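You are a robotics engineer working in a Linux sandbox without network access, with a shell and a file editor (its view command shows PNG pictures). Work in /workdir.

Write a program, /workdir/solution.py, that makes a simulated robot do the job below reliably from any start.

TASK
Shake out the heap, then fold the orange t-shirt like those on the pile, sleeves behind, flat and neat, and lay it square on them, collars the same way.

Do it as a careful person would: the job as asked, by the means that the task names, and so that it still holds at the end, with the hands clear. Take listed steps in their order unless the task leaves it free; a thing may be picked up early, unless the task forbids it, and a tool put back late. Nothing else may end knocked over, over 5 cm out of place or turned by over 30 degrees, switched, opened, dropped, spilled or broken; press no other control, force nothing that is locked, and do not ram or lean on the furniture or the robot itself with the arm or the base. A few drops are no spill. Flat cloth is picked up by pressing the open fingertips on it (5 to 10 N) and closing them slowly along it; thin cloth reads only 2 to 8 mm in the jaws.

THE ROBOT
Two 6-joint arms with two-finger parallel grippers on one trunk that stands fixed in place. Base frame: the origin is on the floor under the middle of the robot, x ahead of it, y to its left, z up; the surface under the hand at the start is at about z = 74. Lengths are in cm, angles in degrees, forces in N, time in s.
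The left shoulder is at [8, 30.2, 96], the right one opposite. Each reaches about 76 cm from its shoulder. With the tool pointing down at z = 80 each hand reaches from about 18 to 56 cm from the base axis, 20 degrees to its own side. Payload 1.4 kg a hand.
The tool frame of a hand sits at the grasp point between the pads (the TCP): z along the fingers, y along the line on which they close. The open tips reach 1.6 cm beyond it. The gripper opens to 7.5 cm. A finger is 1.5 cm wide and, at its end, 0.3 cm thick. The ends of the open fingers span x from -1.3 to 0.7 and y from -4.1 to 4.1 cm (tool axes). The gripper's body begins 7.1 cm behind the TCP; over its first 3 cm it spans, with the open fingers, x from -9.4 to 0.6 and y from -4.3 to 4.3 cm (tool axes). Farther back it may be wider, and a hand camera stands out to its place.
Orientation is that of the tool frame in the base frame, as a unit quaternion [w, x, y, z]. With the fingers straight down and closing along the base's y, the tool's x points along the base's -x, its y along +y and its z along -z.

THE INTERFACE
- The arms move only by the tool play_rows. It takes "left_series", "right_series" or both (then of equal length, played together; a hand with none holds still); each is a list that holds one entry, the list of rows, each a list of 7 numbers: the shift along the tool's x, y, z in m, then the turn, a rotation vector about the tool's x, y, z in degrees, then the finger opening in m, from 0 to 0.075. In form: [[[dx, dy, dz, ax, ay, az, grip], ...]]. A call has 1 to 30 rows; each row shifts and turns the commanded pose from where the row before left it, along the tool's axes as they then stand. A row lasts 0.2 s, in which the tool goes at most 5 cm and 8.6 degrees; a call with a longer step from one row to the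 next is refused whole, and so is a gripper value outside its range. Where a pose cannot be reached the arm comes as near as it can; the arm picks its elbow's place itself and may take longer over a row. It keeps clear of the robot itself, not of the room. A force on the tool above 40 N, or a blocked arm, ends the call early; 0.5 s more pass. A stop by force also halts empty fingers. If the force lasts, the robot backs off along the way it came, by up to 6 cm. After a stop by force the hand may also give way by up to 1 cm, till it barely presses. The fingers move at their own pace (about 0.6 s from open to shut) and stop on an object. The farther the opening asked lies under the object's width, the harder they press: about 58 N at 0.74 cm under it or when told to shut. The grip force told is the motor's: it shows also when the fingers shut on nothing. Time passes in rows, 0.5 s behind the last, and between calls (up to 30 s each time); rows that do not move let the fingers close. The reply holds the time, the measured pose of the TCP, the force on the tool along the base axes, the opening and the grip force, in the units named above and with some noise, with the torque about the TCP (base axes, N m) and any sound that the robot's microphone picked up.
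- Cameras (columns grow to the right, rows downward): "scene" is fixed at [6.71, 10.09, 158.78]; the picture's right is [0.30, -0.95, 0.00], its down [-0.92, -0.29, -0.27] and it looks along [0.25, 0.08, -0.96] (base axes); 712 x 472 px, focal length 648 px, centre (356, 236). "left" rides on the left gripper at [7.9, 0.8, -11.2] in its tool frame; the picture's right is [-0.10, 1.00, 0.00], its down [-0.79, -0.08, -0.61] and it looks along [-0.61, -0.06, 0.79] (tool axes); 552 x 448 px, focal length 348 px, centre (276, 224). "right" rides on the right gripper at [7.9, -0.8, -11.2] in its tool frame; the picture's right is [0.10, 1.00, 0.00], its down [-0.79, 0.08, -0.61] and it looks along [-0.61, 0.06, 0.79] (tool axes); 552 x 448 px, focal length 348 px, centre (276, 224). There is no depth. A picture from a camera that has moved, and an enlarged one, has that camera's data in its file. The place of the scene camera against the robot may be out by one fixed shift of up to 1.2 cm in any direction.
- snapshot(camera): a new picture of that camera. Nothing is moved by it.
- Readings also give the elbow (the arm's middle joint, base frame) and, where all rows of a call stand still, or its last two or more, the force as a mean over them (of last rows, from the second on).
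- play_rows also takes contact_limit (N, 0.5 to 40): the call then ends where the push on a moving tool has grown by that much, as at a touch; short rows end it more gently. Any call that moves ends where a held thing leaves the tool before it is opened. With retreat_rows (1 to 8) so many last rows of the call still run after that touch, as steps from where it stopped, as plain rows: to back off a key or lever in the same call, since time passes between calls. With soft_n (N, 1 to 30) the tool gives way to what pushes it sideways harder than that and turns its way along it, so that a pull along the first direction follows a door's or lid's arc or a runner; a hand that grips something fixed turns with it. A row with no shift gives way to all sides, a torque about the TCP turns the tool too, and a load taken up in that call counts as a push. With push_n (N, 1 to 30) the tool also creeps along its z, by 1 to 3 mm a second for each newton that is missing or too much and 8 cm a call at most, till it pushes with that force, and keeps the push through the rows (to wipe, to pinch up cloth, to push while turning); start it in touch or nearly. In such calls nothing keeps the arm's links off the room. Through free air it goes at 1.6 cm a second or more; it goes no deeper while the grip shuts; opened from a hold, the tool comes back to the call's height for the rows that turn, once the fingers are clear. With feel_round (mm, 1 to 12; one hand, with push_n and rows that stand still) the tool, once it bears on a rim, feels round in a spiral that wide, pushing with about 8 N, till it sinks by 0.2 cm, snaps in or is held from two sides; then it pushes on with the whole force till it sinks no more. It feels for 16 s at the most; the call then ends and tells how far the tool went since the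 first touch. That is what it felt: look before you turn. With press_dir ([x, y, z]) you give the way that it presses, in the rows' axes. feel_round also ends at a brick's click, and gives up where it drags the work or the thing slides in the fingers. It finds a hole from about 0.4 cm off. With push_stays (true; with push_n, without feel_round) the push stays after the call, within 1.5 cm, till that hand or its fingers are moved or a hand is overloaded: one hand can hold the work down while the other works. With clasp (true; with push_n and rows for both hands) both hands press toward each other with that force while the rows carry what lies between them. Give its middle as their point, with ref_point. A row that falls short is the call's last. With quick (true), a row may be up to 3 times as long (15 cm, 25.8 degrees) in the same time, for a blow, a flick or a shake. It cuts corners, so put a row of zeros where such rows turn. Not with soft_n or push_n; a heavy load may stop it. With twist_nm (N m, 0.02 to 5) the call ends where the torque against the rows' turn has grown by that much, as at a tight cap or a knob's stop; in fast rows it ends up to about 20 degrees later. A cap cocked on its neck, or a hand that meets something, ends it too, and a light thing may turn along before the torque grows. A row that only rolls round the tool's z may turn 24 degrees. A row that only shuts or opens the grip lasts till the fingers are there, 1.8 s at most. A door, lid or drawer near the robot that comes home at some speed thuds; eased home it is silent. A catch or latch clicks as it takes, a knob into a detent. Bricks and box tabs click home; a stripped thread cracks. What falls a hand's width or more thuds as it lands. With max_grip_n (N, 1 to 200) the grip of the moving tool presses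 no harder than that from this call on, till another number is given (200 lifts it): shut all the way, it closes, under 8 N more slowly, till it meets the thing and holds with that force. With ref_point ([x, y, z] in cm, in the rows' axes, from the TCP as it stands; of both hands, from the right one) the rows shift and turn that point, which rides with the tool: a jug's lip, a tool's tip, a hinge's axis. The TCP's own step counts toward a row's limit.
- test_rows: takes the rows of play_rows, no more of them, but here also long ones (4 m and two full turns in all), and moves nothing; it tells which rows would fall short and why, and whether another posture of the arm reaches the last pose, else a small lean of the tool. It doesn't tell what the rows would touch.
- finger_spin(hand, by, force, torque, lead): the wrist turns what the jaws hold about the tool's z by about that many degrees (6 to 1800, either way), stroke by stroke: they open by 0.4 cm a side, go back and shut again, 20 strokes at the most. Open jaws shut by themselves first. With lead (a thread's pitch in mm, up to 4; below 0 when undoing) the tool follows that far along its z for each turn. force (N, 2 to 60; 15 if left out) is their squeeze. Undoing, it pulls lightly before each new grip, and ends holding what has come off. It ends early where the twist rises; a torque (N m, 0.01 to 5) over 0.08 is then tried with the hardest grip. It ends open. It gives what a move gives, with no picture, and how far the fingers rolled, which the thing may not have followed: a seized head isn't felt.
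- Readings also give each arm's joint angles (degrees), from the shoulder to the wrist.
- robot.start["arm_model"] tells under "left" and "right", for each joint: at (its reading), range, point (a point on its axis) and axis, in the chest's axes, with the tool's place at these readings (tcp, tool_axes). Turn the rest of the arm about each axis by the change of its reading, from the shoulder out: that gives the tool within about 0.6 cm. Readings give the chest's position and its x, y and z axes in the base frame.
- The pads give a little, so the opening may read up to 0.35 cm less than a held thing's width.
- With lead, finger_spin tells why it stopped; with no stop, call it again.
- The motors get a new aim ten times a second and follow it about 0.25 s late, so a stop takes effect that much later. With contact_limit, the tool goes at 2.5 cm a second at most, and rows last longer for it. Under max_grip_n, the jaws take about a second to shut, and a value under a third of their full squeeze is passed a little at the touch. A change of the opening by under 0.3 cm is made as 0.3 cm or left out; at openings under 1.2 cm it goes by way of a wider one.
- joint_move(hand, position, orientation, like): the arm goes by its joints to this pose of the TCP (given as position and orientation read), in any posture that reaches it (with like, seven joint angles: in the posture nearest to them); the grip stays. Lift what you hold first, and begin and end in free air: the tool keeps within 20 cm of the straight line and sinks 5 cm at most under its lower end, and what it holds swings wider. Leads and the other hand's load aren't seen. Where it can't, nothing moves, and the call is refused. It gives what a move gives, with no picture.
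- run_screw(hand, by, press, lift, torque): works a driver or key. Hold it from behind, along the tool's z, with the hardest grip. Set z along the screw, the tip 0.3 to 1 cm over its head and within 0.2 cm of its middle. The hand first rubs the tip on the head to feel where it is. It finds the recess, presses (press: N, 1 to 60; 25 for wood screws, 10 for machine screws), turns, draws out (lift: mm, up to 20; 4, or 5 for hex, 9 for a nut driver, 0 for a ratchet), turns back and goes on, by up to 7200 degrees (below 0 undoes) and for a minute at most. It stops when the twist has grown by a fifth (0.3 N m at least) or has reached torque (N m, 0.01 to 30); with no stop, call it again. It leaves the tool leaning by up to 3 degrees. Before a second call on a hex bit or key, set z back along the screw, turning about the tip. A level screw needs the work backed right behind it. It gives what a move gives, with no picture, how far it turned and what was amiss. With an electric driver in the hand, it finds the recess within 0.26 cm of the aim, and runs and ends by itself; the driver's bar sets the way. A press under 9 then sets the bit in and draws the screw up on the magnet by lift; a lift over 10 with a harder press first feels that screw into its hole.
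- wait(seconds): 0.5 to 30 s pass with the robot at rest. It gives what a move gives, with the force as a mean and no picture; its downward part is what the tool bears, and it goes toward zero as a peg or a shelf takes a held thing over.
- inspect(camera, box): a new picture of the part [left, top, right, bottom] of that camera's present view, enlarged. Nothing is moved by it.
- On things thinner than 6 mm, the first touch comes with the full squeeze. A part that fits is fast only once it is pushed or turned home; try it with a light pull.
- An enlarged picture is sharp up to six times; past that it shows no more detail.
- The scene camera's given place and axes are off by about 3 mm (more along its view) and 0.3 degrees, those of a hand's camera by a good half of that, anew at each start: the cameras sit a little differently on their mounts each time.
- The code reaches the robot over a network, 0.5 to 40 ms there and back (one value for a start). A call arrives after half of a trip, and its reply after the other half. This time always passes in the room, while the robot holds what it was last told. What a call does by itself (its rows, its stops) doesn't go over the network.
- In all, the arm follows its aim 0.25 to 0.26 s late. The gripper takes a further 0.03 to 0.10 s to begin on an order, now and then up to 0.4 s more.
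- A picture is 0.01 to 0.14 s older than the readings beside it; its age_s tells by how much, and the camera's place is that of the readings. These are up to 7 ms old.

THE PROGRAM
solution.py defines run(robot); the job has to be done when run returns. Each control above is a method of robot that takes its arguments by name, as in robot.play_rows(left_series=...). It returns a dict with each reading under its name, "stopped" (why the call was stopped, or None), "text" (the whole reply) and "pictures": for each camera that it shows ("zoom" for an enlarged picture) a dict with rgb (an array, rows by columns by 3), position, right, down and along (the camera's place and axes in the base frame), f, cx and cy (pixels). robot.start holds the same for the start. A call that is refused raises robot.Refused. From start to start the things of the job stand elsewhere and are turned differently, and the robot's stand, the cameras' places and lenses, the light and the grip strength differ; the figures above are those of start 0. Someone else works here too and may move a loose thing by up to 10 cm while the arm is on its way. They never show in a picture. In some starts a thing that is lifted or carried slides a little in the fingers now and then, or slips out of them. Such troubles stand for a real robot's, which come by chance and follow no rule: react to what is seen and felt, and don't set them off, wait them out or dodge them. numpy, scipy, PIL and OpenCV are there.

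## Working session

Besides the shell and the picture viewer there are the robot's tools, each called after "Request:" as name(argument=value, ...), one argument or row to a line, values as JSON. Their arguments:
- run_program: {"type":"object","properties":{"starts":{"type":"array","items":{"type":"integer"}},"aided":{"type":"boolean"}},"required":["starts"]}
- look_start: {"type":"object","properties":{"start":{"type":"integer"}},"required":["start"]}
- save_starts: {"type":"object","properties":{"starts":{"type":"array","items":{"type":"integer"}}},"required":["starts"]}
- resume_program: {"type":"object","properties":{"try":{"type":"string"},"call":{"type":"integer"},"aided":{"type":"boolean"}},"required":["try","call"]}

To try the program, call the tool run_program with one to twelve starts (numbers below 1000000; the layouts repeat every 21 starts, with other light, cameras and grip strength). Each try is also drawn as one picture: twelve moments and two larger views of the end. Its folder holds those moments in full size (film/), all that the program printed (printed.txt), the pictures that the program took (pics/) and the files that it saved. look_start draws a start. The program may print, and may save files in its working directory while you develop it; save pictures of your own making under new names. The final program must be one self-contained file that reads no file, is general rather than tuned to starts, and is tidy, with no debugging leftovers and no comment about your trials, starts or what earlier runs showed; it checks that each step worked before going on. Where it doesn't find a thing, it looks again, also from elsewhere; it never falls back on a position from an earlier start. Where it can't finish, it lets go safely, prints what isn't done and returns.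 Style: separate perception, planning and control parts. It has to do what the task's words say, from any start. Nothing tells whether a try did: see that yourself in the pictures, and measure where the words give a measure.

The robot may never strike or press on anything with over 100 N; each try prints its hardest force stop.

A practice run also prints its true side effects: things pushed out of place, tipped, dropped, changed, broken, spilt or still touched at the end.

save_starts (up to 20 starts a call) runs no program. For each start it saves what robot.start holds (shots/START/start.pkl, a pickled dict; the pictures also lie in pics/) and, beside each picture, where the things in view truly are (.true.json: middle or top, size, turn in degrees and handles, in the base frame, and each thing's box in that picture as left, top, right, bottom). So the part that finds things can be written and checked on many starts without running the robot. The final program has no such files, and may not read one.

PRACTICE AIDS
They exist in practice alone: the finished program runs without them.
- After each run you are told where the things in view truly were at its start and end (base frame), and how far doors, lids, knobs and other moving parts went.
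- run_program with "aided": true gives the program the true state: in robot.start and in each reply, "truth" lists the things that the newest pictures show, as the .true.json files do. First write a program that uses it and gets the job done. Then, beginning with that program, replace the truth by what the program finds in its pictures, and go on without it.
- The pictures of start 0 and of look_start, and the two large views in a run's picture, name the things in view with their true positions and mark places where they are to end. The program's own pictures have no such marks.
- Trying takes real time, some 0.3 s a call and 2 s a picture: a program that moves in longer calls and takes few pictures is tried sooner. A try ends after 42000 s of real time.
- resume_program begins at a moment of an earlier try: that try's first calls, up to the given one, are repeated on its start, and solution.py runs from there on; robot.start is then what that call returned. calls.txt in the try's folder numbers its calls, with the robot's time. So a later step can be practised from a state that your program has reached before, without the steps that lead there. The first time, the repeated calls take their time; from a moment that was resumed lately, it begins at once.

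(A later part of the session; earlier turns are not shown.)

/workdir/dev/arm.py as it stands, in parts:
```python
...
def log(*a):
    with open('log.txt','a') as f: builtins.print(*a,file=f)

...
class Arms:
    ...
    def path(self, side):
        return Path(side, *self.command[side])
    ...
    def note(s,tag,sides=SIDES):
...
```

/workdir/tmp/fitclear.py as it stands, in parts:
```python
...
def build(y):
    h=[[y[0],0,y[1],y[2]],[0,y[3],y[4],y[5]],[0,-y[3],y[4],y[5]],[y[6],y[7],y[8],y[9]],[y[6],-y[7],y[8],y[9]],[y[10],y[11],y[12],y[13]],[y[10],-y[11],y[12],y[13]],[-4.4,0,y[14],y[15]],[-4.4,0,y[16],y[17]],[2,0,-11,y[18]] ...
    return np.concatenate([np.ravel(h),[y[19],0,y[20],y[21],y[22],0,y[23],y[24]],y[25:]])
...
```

View /workdir/tmp/m.png

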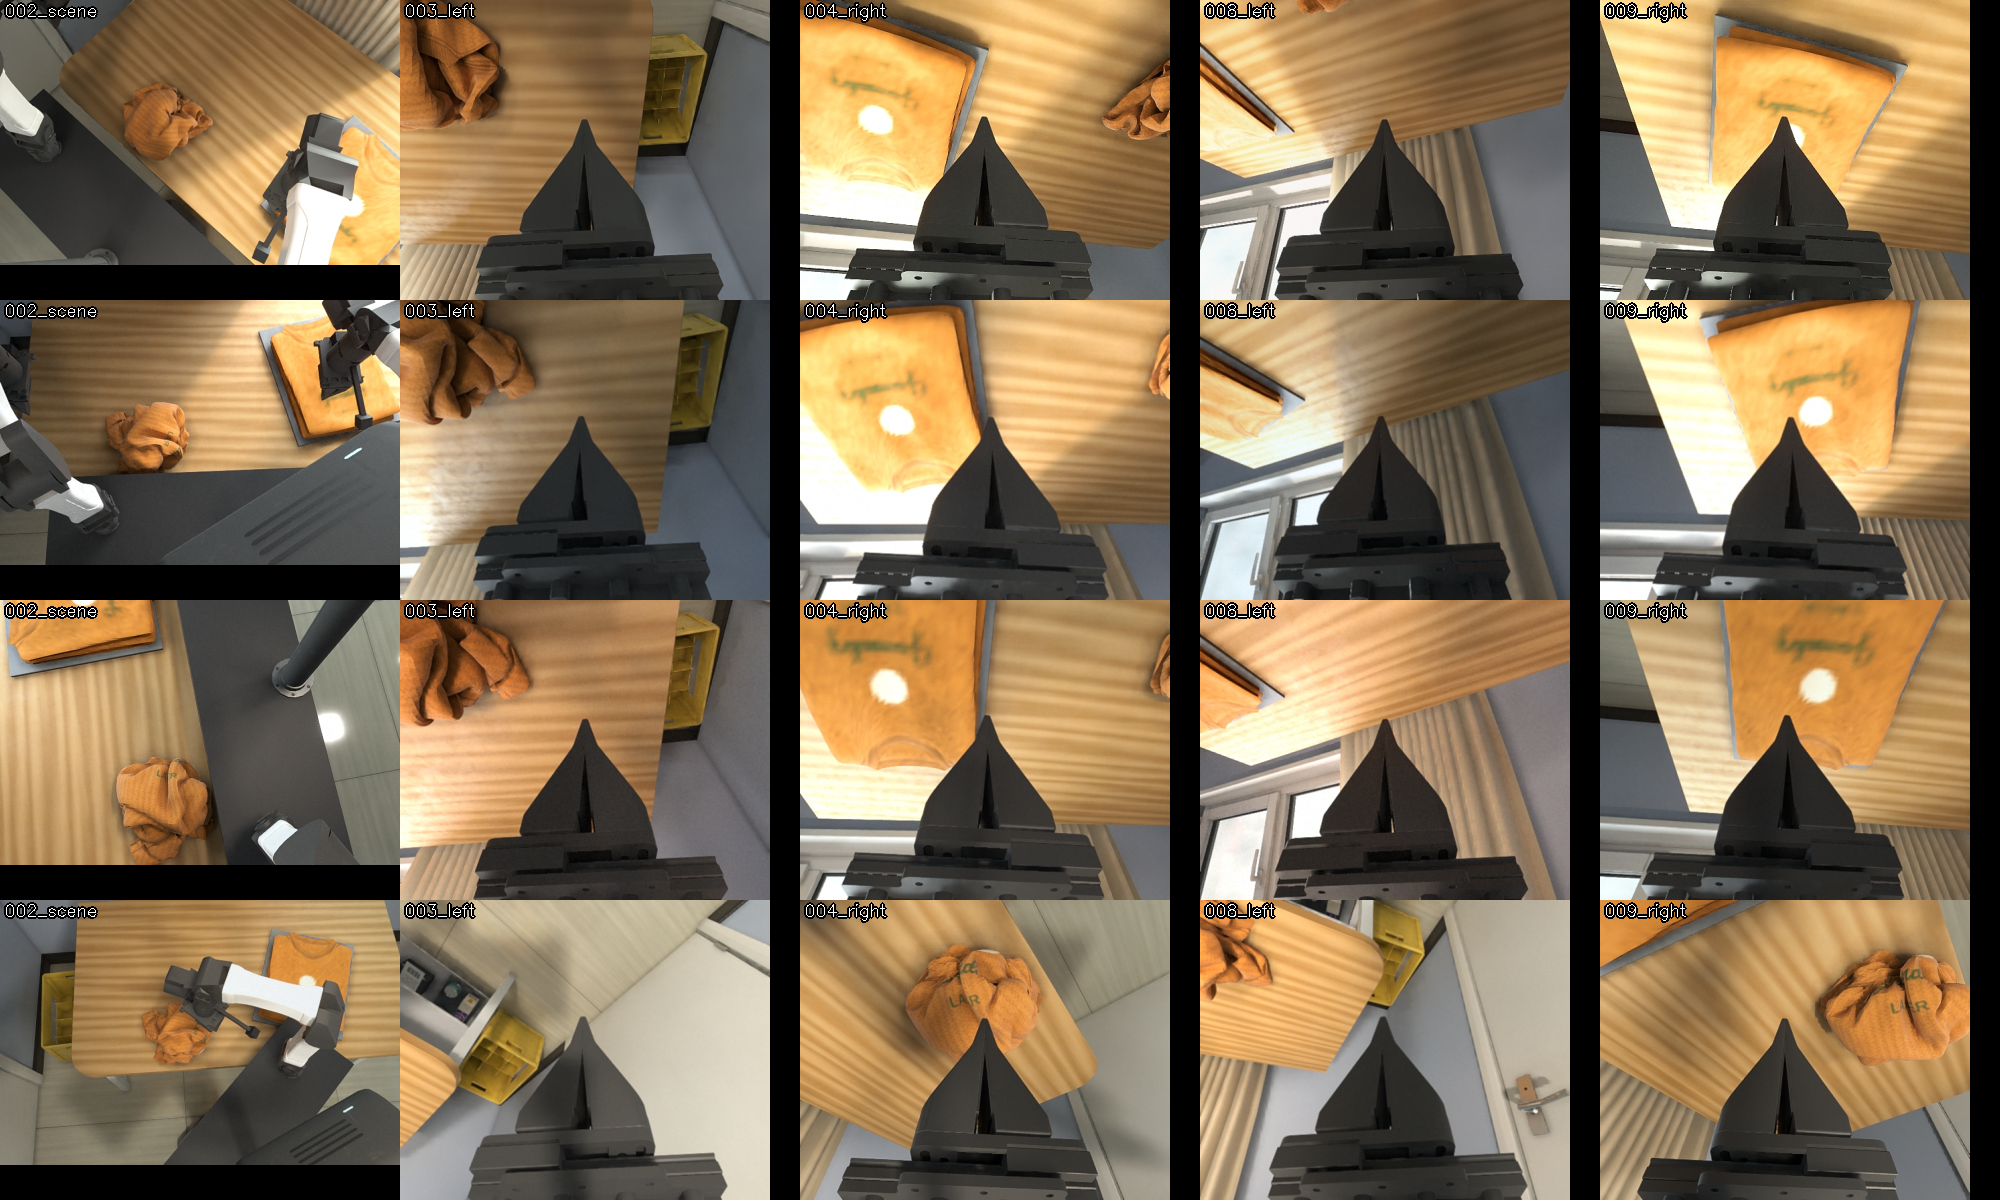

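```bash
mkdir -p /workdir/src && cd /workdir && cat > src/a_head.py <<'EOF'
"""Shake out a heaped t-shirt, fold it like those on the pile and lay it on them.

Lengths are in cm, angles in degrees and forces in N, all in the robot's base frame.
"""
from collections import namedtuple

import cv2
import numpy as np
from scipy import ndimage
from scipy.optimize import least_squares, minimize
from scipy.spatial.transform import Rotation

LEFT, RIGHT = "left", "right"
SIDES = (LEFT, RIGHT)
SIGN = {LEFT: 1.0, RIGHT: -1.0}
OTHER = {LEFT: RIGHT, RIGHT: LEFT}
UP = np.array([0.0, 0.0, 1.0])

TABLE = 74.0
BOARD_SIZE = np.array([38.0, 31.0])
BOARD_TOP = 75.0
FOLDED_SIZE = np.array([37.2, 28.6])
PILE_TOP = 78.9
HEM_WIDTH = 46.4
SHIRT_LENGTH = 67.5


class Trouble(Exception):
    """A step did not work out."""


def vec(*values):
    return np.array(values, float)


def wrap(angle):
    return (angle + 180) % 360 - 180


def norm(v):
    return np.linalg.norm(v, axis=-1)


def unit(v):
    return v / np.maximum(norm(v), 1e-9)[..., None]


def bearing(v):
    return np.degrees(np.arctan2(v[..., 1], v[..., 0]))


def towards(angle):
    return vec(np.cos(np.radians(angle)), np.sin(np.radians(angle)))


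def at_height(spots, height):
    spots = np.asarray(spots, float)[..., :2]
    return np.concatenate([spots, np.full(spots.shape[:-1] + (1,), height)], -1)


def turn(axis, angle):
    """Rotation matrices about a coordinate axis."""
    a = np.radians(np.asarray(angle, float))
    i, j = (axis + 1) % 3, (axis + 2) % 3
    m = np.zeros(a.shape + (3, 3))
    m[..., axis, axis] = 1
    m[..., i, i] = m[..., j, j] = np.cos(a)
    m[..., j, i], m[..., i, j] = np.sin(a), -np.sin(a)
    return m


def angle_between(a, b):
    return np.degrees(np.arccos(np.clip(((a * b).sum((-1, -2)) - 1) / 2, -1, 1)))


class Place(namedtuple("Place", "origin heading")):
    """A frame on the table top: u runs along the heading, v to its left."""

    @property
    def axes(self):
        return np.stack([towards(self.heading), towards(self.heading + 90)])

    def spot(self, u, v=0.0):
        return self.origin + vec(u, v) @ self.axes

    def local(self, spots):
        return (np.asarray(spots)[..., :2] - self.origin) @ self.axes.T

    def moved(self, u=0.0, v=0.0, angle=0.0):
        return Place(self.spot(u, v), self.heading + angle)

    def outside(self, spots, size):
        """Signed distance from a rectangle of this size round the origin."""
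        return (np.abs(self.local(spots)) - np.asarray(size) / 2).max(-1)
EOF
cat > src/b_kinematics.py <<'EOF'
# ------------------------------------------------------------------ kinematics

TIP = 1.6
JOINT_RANGE = np.array([[-148, 173], [-88, 118], [2, 175], [-88, 88], [2, 178], [-118, 118]], float)
JOINT_GIVE = vec(0.72, 0.75, 0.7, 2.8, 4.5, 5.0)  # degrees per N m
JOINT_DRAG = vec(0.2, 1.0, 0.8, 0.7, 0.5, 0.5)  # degrees lost to friction
UPPER_ARM, FOREARM, WRIST_LINK = 26.4, np.hypot(24.5, 6.0), 7.4
FOREARM_BEND = np.degrees(np.arctan2(6.0, 24.5))
WRIST_TO_TCP = vec(4.4, 0.0, 16.63)
LEVEL_TOOL = np.array([[0, 0, 1], [0, 1, 0], [-1, 0, 0]], float)
# Balls (x, y, z, radius in the tool frame) that stand for the hand against fixed things and against the other arm.
HAND_HULL = np.array([[7.9, 0, -11.2, 3.2], [0, 3.8, 1, 1], [0, -3.8, 1, 1], [-1, 3.8, -7, 1.8], [-1, -3.8, -7, 1.8],
                      [-8, 3.5, -8, 1.8], [-8, -3.5, -8, 1.8], [-4.4, 0, -14, 3.8]])
HAND_BALLS = np.array([[9, 0, -12.5, 1], [0, 5, -0.8, 1], [0, -5, -0.8, 1], [-0.5, 5, -7.6, 1], [-0.5, -5, -7.6, 1],
                       [-9.7, 3.9, -6.1, 1.1], [-9.7, -3.9, -6.1, 1.1], [-4.4, 0, -11, 2], [-4.4, 0, -16, 3.4],
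                       [3, 0, -11, 0.5]])
ARM_RADII = np.concatenate([HAND_BALLS[:, 3], [3.5, 6.2, 5, 4, 3.5, 5.1, 5, 5, 5, 5]])


def tool_frame(yaw, pitch, roll=0.0):
    """Tool axes as columns; a pitch of 90 points the fingers straight down."""
    return turn(2, yaw) @ turn(1, pitch) @ LEVEL_TOOL @ turn(2, roll)


def yaw_of(frame):
    return bearing(frame[..., :2, 1]) - 90


def shoulder(side):
    return vec(6.0, 30.0 * SIGN[side], 96.0)


def heading_of(side, point):
    return bearing(np.asarray(point)[..., :2] - shoulder(side)[:2])


def radius_of(side, point):
    return norm(np.asarray(point)[..., :2] - shoulder(side)[:2])


def in_tool(point, frame, offsets):
    return point[..., None, :] + offsets @ np.swapaxes(frame, -1, -2)


def arm_chain(side, q):
    """Shoulder, elbow, wrist, hand and TCP positions and the tool frame for joint angles q."""
    s = -SIGN[side]
    yaw = turn(2, s * q[..., 0])
    root = shoulder(side) + yaw @ vec(2, 0, 0)
    elbow = root + yaw @ turn(1, q[..., 1]) @ vec(0, 0, UPPER_ARM)
    wrist = elbow + yaw @ turn(1, q[..., 1] + q[..., 2] - 90) @ vec(24.5, 0, 6)
    link = yaw @ turn(1, q[..., 1] + q[..., 2] + q[..., 3] - 90)
    hand = wrist + link @ vec(WRIST_LINK, 0, 0)
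    frame = link @ turn(2, -s * (q[..., 4] - 90)) @ turn(0, s * q[..., 5]) @ LEVEL_TOOL
    return np.stack([root, elbow, wrist, hand, hand + frame @ WRIST_TO_TCP], -2), frame


def solve_arm(side, point, frame):
    """Joint angles for a tool pose, and how much farther the arm could stretch."""
    s = -SIGN[side]
    hand = point - frame @ WRIST_TO_TCP - shoulder(side)
    yaw = bearing(hand)
    m = turn(2, -yaw) @ frame @ LEVEL_TOOL.T
    pitch = np.degrees(np.arctan2(-m[..., 2, 0], m[..., 0, 0]))
    swing = np.degrees(np.arcsin(np.clip(m[..., 1, 0], -1, 1)))
    m = turn(2, -swing) @ turn(1, -pitch) @ m
    roll = np.degrees(np.arctan2(m[..., 2, 1], m[..., 1, 1]))
    out = norm(hand[..., :2]) - 2 - WRIST_LINK * np.cos(np.radians(pitch))
    high = hand[..., 2] + WRIST_LINK * np.sin(np.radians(pitch))
    span = np.maximum(np.hypot(out, high), 1e-6)

    def corner(a, b, opposite):
        return np.degrees(np.arccos(np.clip((a ** 2 + b ** 2 - opposite ** 2) / (2 * a * b), -1, 1)))

    q2 = np.degrees(np.arctan2(out, high)) - corner(UPPER_ARM, span, FOREARM)
    q3 = 180 - corner(UPPER_ARM, FOREARM, span) + FOREARM_BEND
    q = np.stack([s * yaw, q2, q3, wrap(pitch - (q2 + q3 - 90)), 90 - s * swing, s * roll], -1)
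    return q, UPPER_ARM + FOREARM - span


def margins(side, point, frame):
    """Room left at each joint limit and to the robot's own body and the table; negative where there is none."""
    q, slack = solve_arm(side, point, frame)
    hull, radius = in_tool(point, frame, HAND_HULL[:, :3]), HAND_HULL[:, 3]
    beyond = np.abs(hull - vec(0, 0, 80.5)) - vec(16.5, 45, 2.5)
    plate = norm(np.maximum(beyond, 0)) + np.minimum(beyond.max(-1), 0) - radius
    off = hull - shoulder(side)
    off[..., 2] = np.maximum(off[..., 2] - 2, 0)
    post = norm(off) - radius - 6.5
    chain, _ = arm_chain(side, q)
    root, bone = chain[..., :1, :], chain[..., 1:2, :] - chain[..., :1, :]
    along = np.clip(((hull - root) * bone).sum(-1, keepdims=True) / UPPER_ARM ** 2, 0, 1)
    upper = norm(hull - root - along * bone) - radius - 4.5
    table = (hull[..., 2] - radius - TABLE)[..., [0, 3, 4, 5, 6, 7]] + vec(0.8, 0, 0, 0, 0, 0)
    gaps = np.stack([slack - 0.7, plate.min(-1) - 0.5, post.min(-1) - 0.5, upper.min(-1) - 0.5, table.min(-1) - 0.3], -1)
    return np.concatenate([np.minimum(q - JOINT_RANGE[:, 0], JOINT_RANGE[:, 1] - q) - 4, 3 * gaps], -1)


def reachable(side, point, frame):
    return margins(side, point, frame).min(-1) > -0.5


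def fit_frames(side, points, frames):
    """Turn each frame as little as it takes to make its point reachable."""
    nudges = np.stack([turn(axis, 1.0) for axis in range(3)])
    for _ in range(30):
        now = margins(side, points, frames)
        short = np.maximum(-now, 0)
        if short.max() < 0.2:
            break
        slope = margins(side, points[:, None], nudges @ frames[:, None]) - now[:, None]
        slope = np.clip(slope, -4, 4) * (short > 0)[:, None]
        step = np.linalg.solve(slope @ np.swapaxes(slope, 1, 2) + 0.01 * np.eye(3), slope @ short[..., None])[..., 0]
        step *= np.minimum(1, 8 / np.maximum(norm(step), 1e-9))[:, None]
        frames = Rotation.from_rotvec(step, degrees=True).as_matrix() @ frames
    return frames


def fit_frame(side, point, frame):
    return fit_frames(side, np.asarray(point, float)[None], frame[None])[0]


def arm_balls(side, point, frame):
    q, _ = solve_arm(side, point, frame)
    chain, _ = arm_chain(side, q)
    root, elbow, wrist = (chain[..., k:k + 1, :] for k in range(3))
    link = turn(2, -SIGN[side] * q[..., 0]) @ turn(1, q[..., 1] + q[..., 2] + q[..., 3] - 90)
    part = np.linspace(0, 1, 5)[:, None]
    return np.concatenate([in_tool(point, frame, HAND_BALLS[:, :3]), wrist + (link @ vec(7.9, 0, 6.7))[..., None, :],
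                           elbow + part * (wrist - elbow), root + part[:4] * (elbow - root)], -2)


def clearance(left, right):
    """Gap between the two arms, each given as (TCP, frame)."""
    a, b = arm_balls(LEFT, *left), arm_balls(RIGHT, *right)
    return (norm(a[..., :, None, :] - b[..., None, :, :]) - ARM_RADII[:, None] - ARM_RADII).min((-1, -2))


def braced(side, point, frame, push):
    """The pose to command so that the soft arm rests at (point, frame) while its tool pushes with that force."""
    q, _ = solve_arm(side, point, frame)
    moved = arm_chain(side, q + 0.01 * np.eye(6))[0][:, -1] - arm_chain(side, q)[0][-1]
    torque = moved @ push / np.radians(1.0)
    chain, frame = arm_chain(side, q + JOINT_GIVE * torque + JOINT_DRAG * np.tanh(torque / 0.2))
    return chain[-1], frame
EOF
cat > src/c_perception.py <<'EOF'
# ------------------------------------------------------------------ perception

CELL = 0.25
GRID = np.stack(np.meshgrid(np.arange(0, 105, CELL), np.arange(-100, 70, CELL), indexing="ij"), -1)
LEVELS = np.arange(256.0)
# Undoes the cameras' tone curve, so that colour ratios hardly depend on brightness.
LOG_LIGHT = (np.log(LEVELS + 14) + 2.6e-5 * np.maximum(LEVELS - 160, 0) ** 2).astype(np.float32)
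FINGER_OUTLINE = np.array([[0.9, -0.2, 2.1], [0.9, 0.7, 2.1], [-1.4, -0.2, 2.1], [-1.4, 0.7, 2.1],
                           [0.9, -0.2, -7.5], [0.9, 3.0, -7.5], [0.9, 2.9, -4.0], [-3.0, 2.9, -4.0]])
PALM_OUTLINE = np.array([[x, y, z] for x in (-6.0, 1.2) for y in (-5.3, 5.3) for z in (-6.9, -10.0)])


def blur(image, sigma):
    return cv2.GaussianBlur(image.astype(np.float32), (0, 0), sigma)


def ramp(value, low, high):
    return np.clip((value - low) / (high - low), 0, 1)


def disc(radius):
    size = 2 * int(round(radius / CELL)) + 1
    return cv2.getStructuringElement(cv2.MORPH_ELLIPSE, (size, size))


class View:
    """One picture with its camera, and for each pixel how much it looks like cloth, wood or neither."""

    def __init__(self, picture, hand=None):
        self.origin = vec(*picture["position"])
        self.axes = np.array([picture["right"], picture["down"], picture["along"]], float)
        self.focal, self.centre = picture["f"], vec(picture["cx"], picture["cy"]) - 0.5
        self.hand = hand
        self.rgb = np.asarray(picture["rgb"], np.uint8)
        self.free = np.ones(self.rgb.shape[:2], np.float32)
        if hand is not None:
            self._hide_gripper(*hand)
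        self._classify()

    def _hide_gripper(self, point, frame, gap):
        fingers = [(FINGER_OUTLINE + vec(0, gap / 2, 0)) * vec(1, sign, 1) for sign in (1, -1)]
        for outline in fingers + [PALM_OUTLINE]:
            pixels = np.clip(self.project(in_tool(point, frame, outline)), -2e4, 2e4)
            cv2.fillConvexPoly(self.free, cv2.convexHull(pixels.astype(np.int32)), 0)

    def _classify(self):
        red, green, blue = np.moveaxis(blur(LOG_LIGHT[self.rgb], 0.9), -1, 0)
        reddish, yellowish = red - green, green - blue
        clipped = ramp(blur(self.rgb[..., 0], 0.9), 232, 250)
        clear = (self.free > 0) & (clipped == 0) & (self.rgb[..., 1] > 50)
        wood_red, wood_yellow = self._wood_colour(reddish[clear][::5], yellowish[clear][::5])
        reddish, yellowish = reddish - wood_red, yellowish - wood_yellow
        orange = (1 - clipped) * ramp(reddish - 0.2 * yellowish, 0.05, 0.15) + clipped * ramp(yellowish, 0.08, 0.2)
        warm = ramp(np.minimum(reddish + 0.3 * clipped + 0.14, yellowish + 0.24), -0.03, 0.03)
        legible = self.free * ramp(self.rgb[..., 0], 25.0, 45.0) * ramp(self.rgb[..., 1], 250.0, 235.0)
        self.cloth, self.wood, self.grey = (legible * warm * orange, legible * warm * (1 - orange), legible * (1 - warm))
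        self.ink = legible * ramp(reddish, -0.1, -0.25) * ramp(yellowish, -0.2, -0.1) * (1 - clipped)
        self.shade = green

    @staticmethod
    def _wood_colour(reddish, yellowish):
        """The table's colour under this camera's cast: the peak that has grey below it and orange above."""
        levels = np.arange(-0.3, 1.0, 0.01)
        share = np.sqrt(ndimage.gaussian_filter1d(np.histogram(reddish, np.append(levels, 1.0))[0].astype(float), 1.5))
        peak = (share + 0.5 * np.roll(share, -24) + 0.3 * np.roll(share, 21)) * np.exp(-((levels - 0.25) / 0.22) ** 2)
        near = np.abs(reddish - levels[peak.argmax()]) < 0.05
        if near.sum() < 100:
            return 0.25, 0.38
        return np.median(reddish[near]), np.median(yellowish[near])

    def project(self, points):
        local = (points - self.origin) @ self.axes.T
        return self.centre + self.focal * local[..., :2] / np.maximum(local[..., 2:], 0.1)

    def sample(self, image, points):
        """The image's values at a 2-D array of points; 0 outside the picture."""
        pixels = self.project(points).astype(np.float32)
        return cv2.remap(image.astype(np.float32, copy=False), pixels, None, cv2.INTER_LINEAR)

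    def through(self, points, height):
        """Where the rays to these points cross another height."""
        rays = points - self.origin
        return self.origin + rays * ((height - self.origin[2]) / rays[..., 2:])

    def steepness(self, points):
        return -unit(points - self.origin)[..., 2]

    def off_pile(self, points, pile, size, low, high):
        """How far the rays to these points pass by a block on the pile's place."""
        return np.min([pile.outside(self.through(points, height), size) for height in np.linspace(low, high, 3)], 0)


def pile_misfit(samples, pile, softness):
    """How badly a pile at this place explains the sampled colours."""
    total = 0.0
    for view, points, cloth, wood, grey in samples:
        shirts = ramp(view.off_pile(points, pile, FOLDED_SIZE + 0.2, BOARD_TOP + 0.7, PILE_TOP - 0.6), softness, -softness)
        board = ramp(view.off_pile(points, pile, BOARD_SIZE, TABLE, BOARD_TOP), softness, -softness) * (1 - shirts)
        total += shirts @ (wood - cloth) + board @ (wood - 0.5 * grey)
    return total


def find_pile(views, guess=None):
    """The pile's middle and its long axis (up to a half turn), and the share of its top that was seen."""
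    coarse = at_height(GRID[::4, ::4], PILE_TOP - 1)
    if guess is None:
        score = sum(view.sample(view.cloth - view.wood, coarse) * (view.steepness(coarse) > 0.55) for view in views)
        score = np.clip(score, -1, 1)
        offsets = np.stack(np.mgrid[-30:31, -30:31], -1)
        best = -np.inf
        for heading in range(-90, 90, 6):
            gap = Place(vec(0, 0), heading).outside(offsets, FOLDED_SIZE)
            match = cv2.filter2D(score, -1, (gap < -0.5) - 1.0 * ((gap > 1) & (gap < 5)), borderType=cv2.BORDER_CONSTANT)
            if match.max() > best:
                best, guess = match.max(), Place(coarse.reshape(-1, 3)[match.argmax(), :2], heading)
    pile = guess
    for reach, softness, stride in ((7, 2.0, 4), (3.5, 0.5, 2)):
        points = at_height(GRID[::stride, ::stride], PILE_TOP - 2)
        points = points[np.abs(pile.outside(points, FOLDED_SIZE + 2)) < reach + 1][None]
        samples = []
        for view in views:
            weight = ramp(view.steepness(points), 0.5, 0.7) * (1.0 if view.hand is None else 0.3)
            colours = [(view.sample(image, points) * weight)[0] for image in (view.cloth, view.wood, view.grey)]
            seen = sum(colours) > 0.05
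            samples.append((view, points[0, seen], *(colour[seen] for colour in colours)))
        start = pile
        fit = minimize(lambda p: pile_misfit(samples, start.moved(*p), softness) + 0.02 * p @ p, np.zeros(3),
                       method="Nelder-Mead",
                       options={"initial_simplex": softness * np.vstack([np.zeros(3), np.diag([1.0, 1.0, 3.0])]),
                                "xatol": 0.05, "fatol": 0.5})
        pile = start.moved(*fit.x)
    top = coarse[pile.outside(coarse, FOLDED_SIZE) < -1][None]
    return pile, float(np.max([view.sample(view.cloth, top) for view in views], 0).mean())
EOF
cat > build.py <<'EOF'
"""python3 build.py [dev TAIL | final] -> solution.py ; always writes dev/sol.py (with dev notes) for offline use"""
import glob,sys,re
src='\n\n'.join(open(f).read() for f in sorted(glob.glob('/workdir/src/*.py')))
open('/workdir/dev/sol.py','w').write(src+'\n\ndef note(*a): pass\n')
if sys.argv[1:2]==['final']:
    out='\n'.join(l for l in src.split('\n') if not l.strip().startswith('note('))
    assert 'note(' not in out; compile(out,'s','exec'); open('/workdir/solution.py','w').write(out)
elif sys.argv[1:2]==['dev']:
    open('/workdir/solution.py','w').write(src+'\n\n'+open('/workdir/dev/hooks.py').read()+''.join('\n\n'+open(f).read() for f in sys.argv[2:]))
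EOF
python3 build.py; cat > dev/off.py <<'EOF'
import sys,json,glob,pickle,os,time; sys.path.insert(0,'/workdir/dev')
from sol import *
np.set_printoptions(suppress=True,precision=1,linewidth=200)
CAM={LEFT:(vec(7.9,.8,-11.2),np.array([[-.1,.995,0],[-.79,-.08,-.61],[-.61,-.06,.79]])),RIGHT:(vec(7.9,-.8,-11.2),np.array([[.1,.995,0],[-.79,.08,-.61],[-.61,.06,.79]]))}
def load(f):
    j=json.load(open(f[:-4]+'.json')); j['rgb']=cv2.imread(f)[...,::-1].copy(); return j
def view(f,gap=0.0,side=None):
    p=load(f); side=side or next((a for a in SIDES if f.endswith(a+'.png')),None)
    if side is None: return View(p)
    A=np.array([p['right'],p['down'],p['along']]); U,_,V=np.linalg.svd(A.T@CAM[side][1]); F=U@V
    return View(p,(vec(*p['position'])-F@CAM[side][0],F,gap))
def paint(v):
    c=v.cloth[...,None]*vec(255,80,0)+v.wood[...,None]*vec(60,160,60)+v.grey[...,None]*vec(110,110,130)+v.ink[...,None]*vec(-100,140,120)
    return np.clip(c,0,255).astype('u1')
def show(ims,cols,w=None,out='/workdir/tmp/m.png'):
    h=max(i.shape[0] for i in ims); W=max(i.shape[1] for i in ims); T=[]
    for i in ims:
        c=np.zeros((h,W,3),'u1'); c[:i.shape[0],:i.shape[1]]=i if i.ndim==3 else i[...,None]; T.append(c if w is None else cv2.resize(c,(w,int(h*w/W)),interpolation=cv2.INTER_AREA))
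    while len(T)%cols: T.append(T[0]*0)
    cv2.imwrite(out,np.vstack([np.hstack(T[k:k+cols]) for k in range(0,len(T),cols)])[...,::-1])
EOF
python3 - <<'EOF'
import sys; sys.path.insert(0,'/workdir/dev')
from off import *
ims=[]
for s,n,g in ((2,'002_scene',0),(2,'009_right',0),(26,'002_scene',0),(26,'004_right',0),(16,'002_scene',0),(21,'033_right',7.5),(4,'003_left',0),(29,'002_scene',0),(7,'008_left',0)):
    v=view(f'/workdir/runs/030_start{s}/pics/{n}.png',g); ims+=[v.rgb,paint(v)]
for n in ('029_start13/pics/046_scene','029_start13/pics/047_left','028_start13/pics/054_right'):
    v=view(f'/workdir/runs/{n}.png',7.5); ims+=[v.rgb,paint(v)]
show(ims,6,330)
EOF
```

```text
Traceback (most recent call last):
  File "<stdin>", line 7, in <module>
  File "/workdir/dev/off.py", line 8, in view
    p=load(f); side=side or next((a for a in SIDES if f.endswith(a+'.png')),None)
  File "/workdir/dev/off.py", line 6, in load
    j=json.load(open(f[:-4]+'.json')); j['rgb']=cv2.imread(f)[...,::-1].copy(); return j
                ~~~~^^^^^^^^^^^^^^^^
FileNotFoundError: [Errno 2] No such file or directory: '/workdir/runs/028_start13/pics/054_right.json'
```

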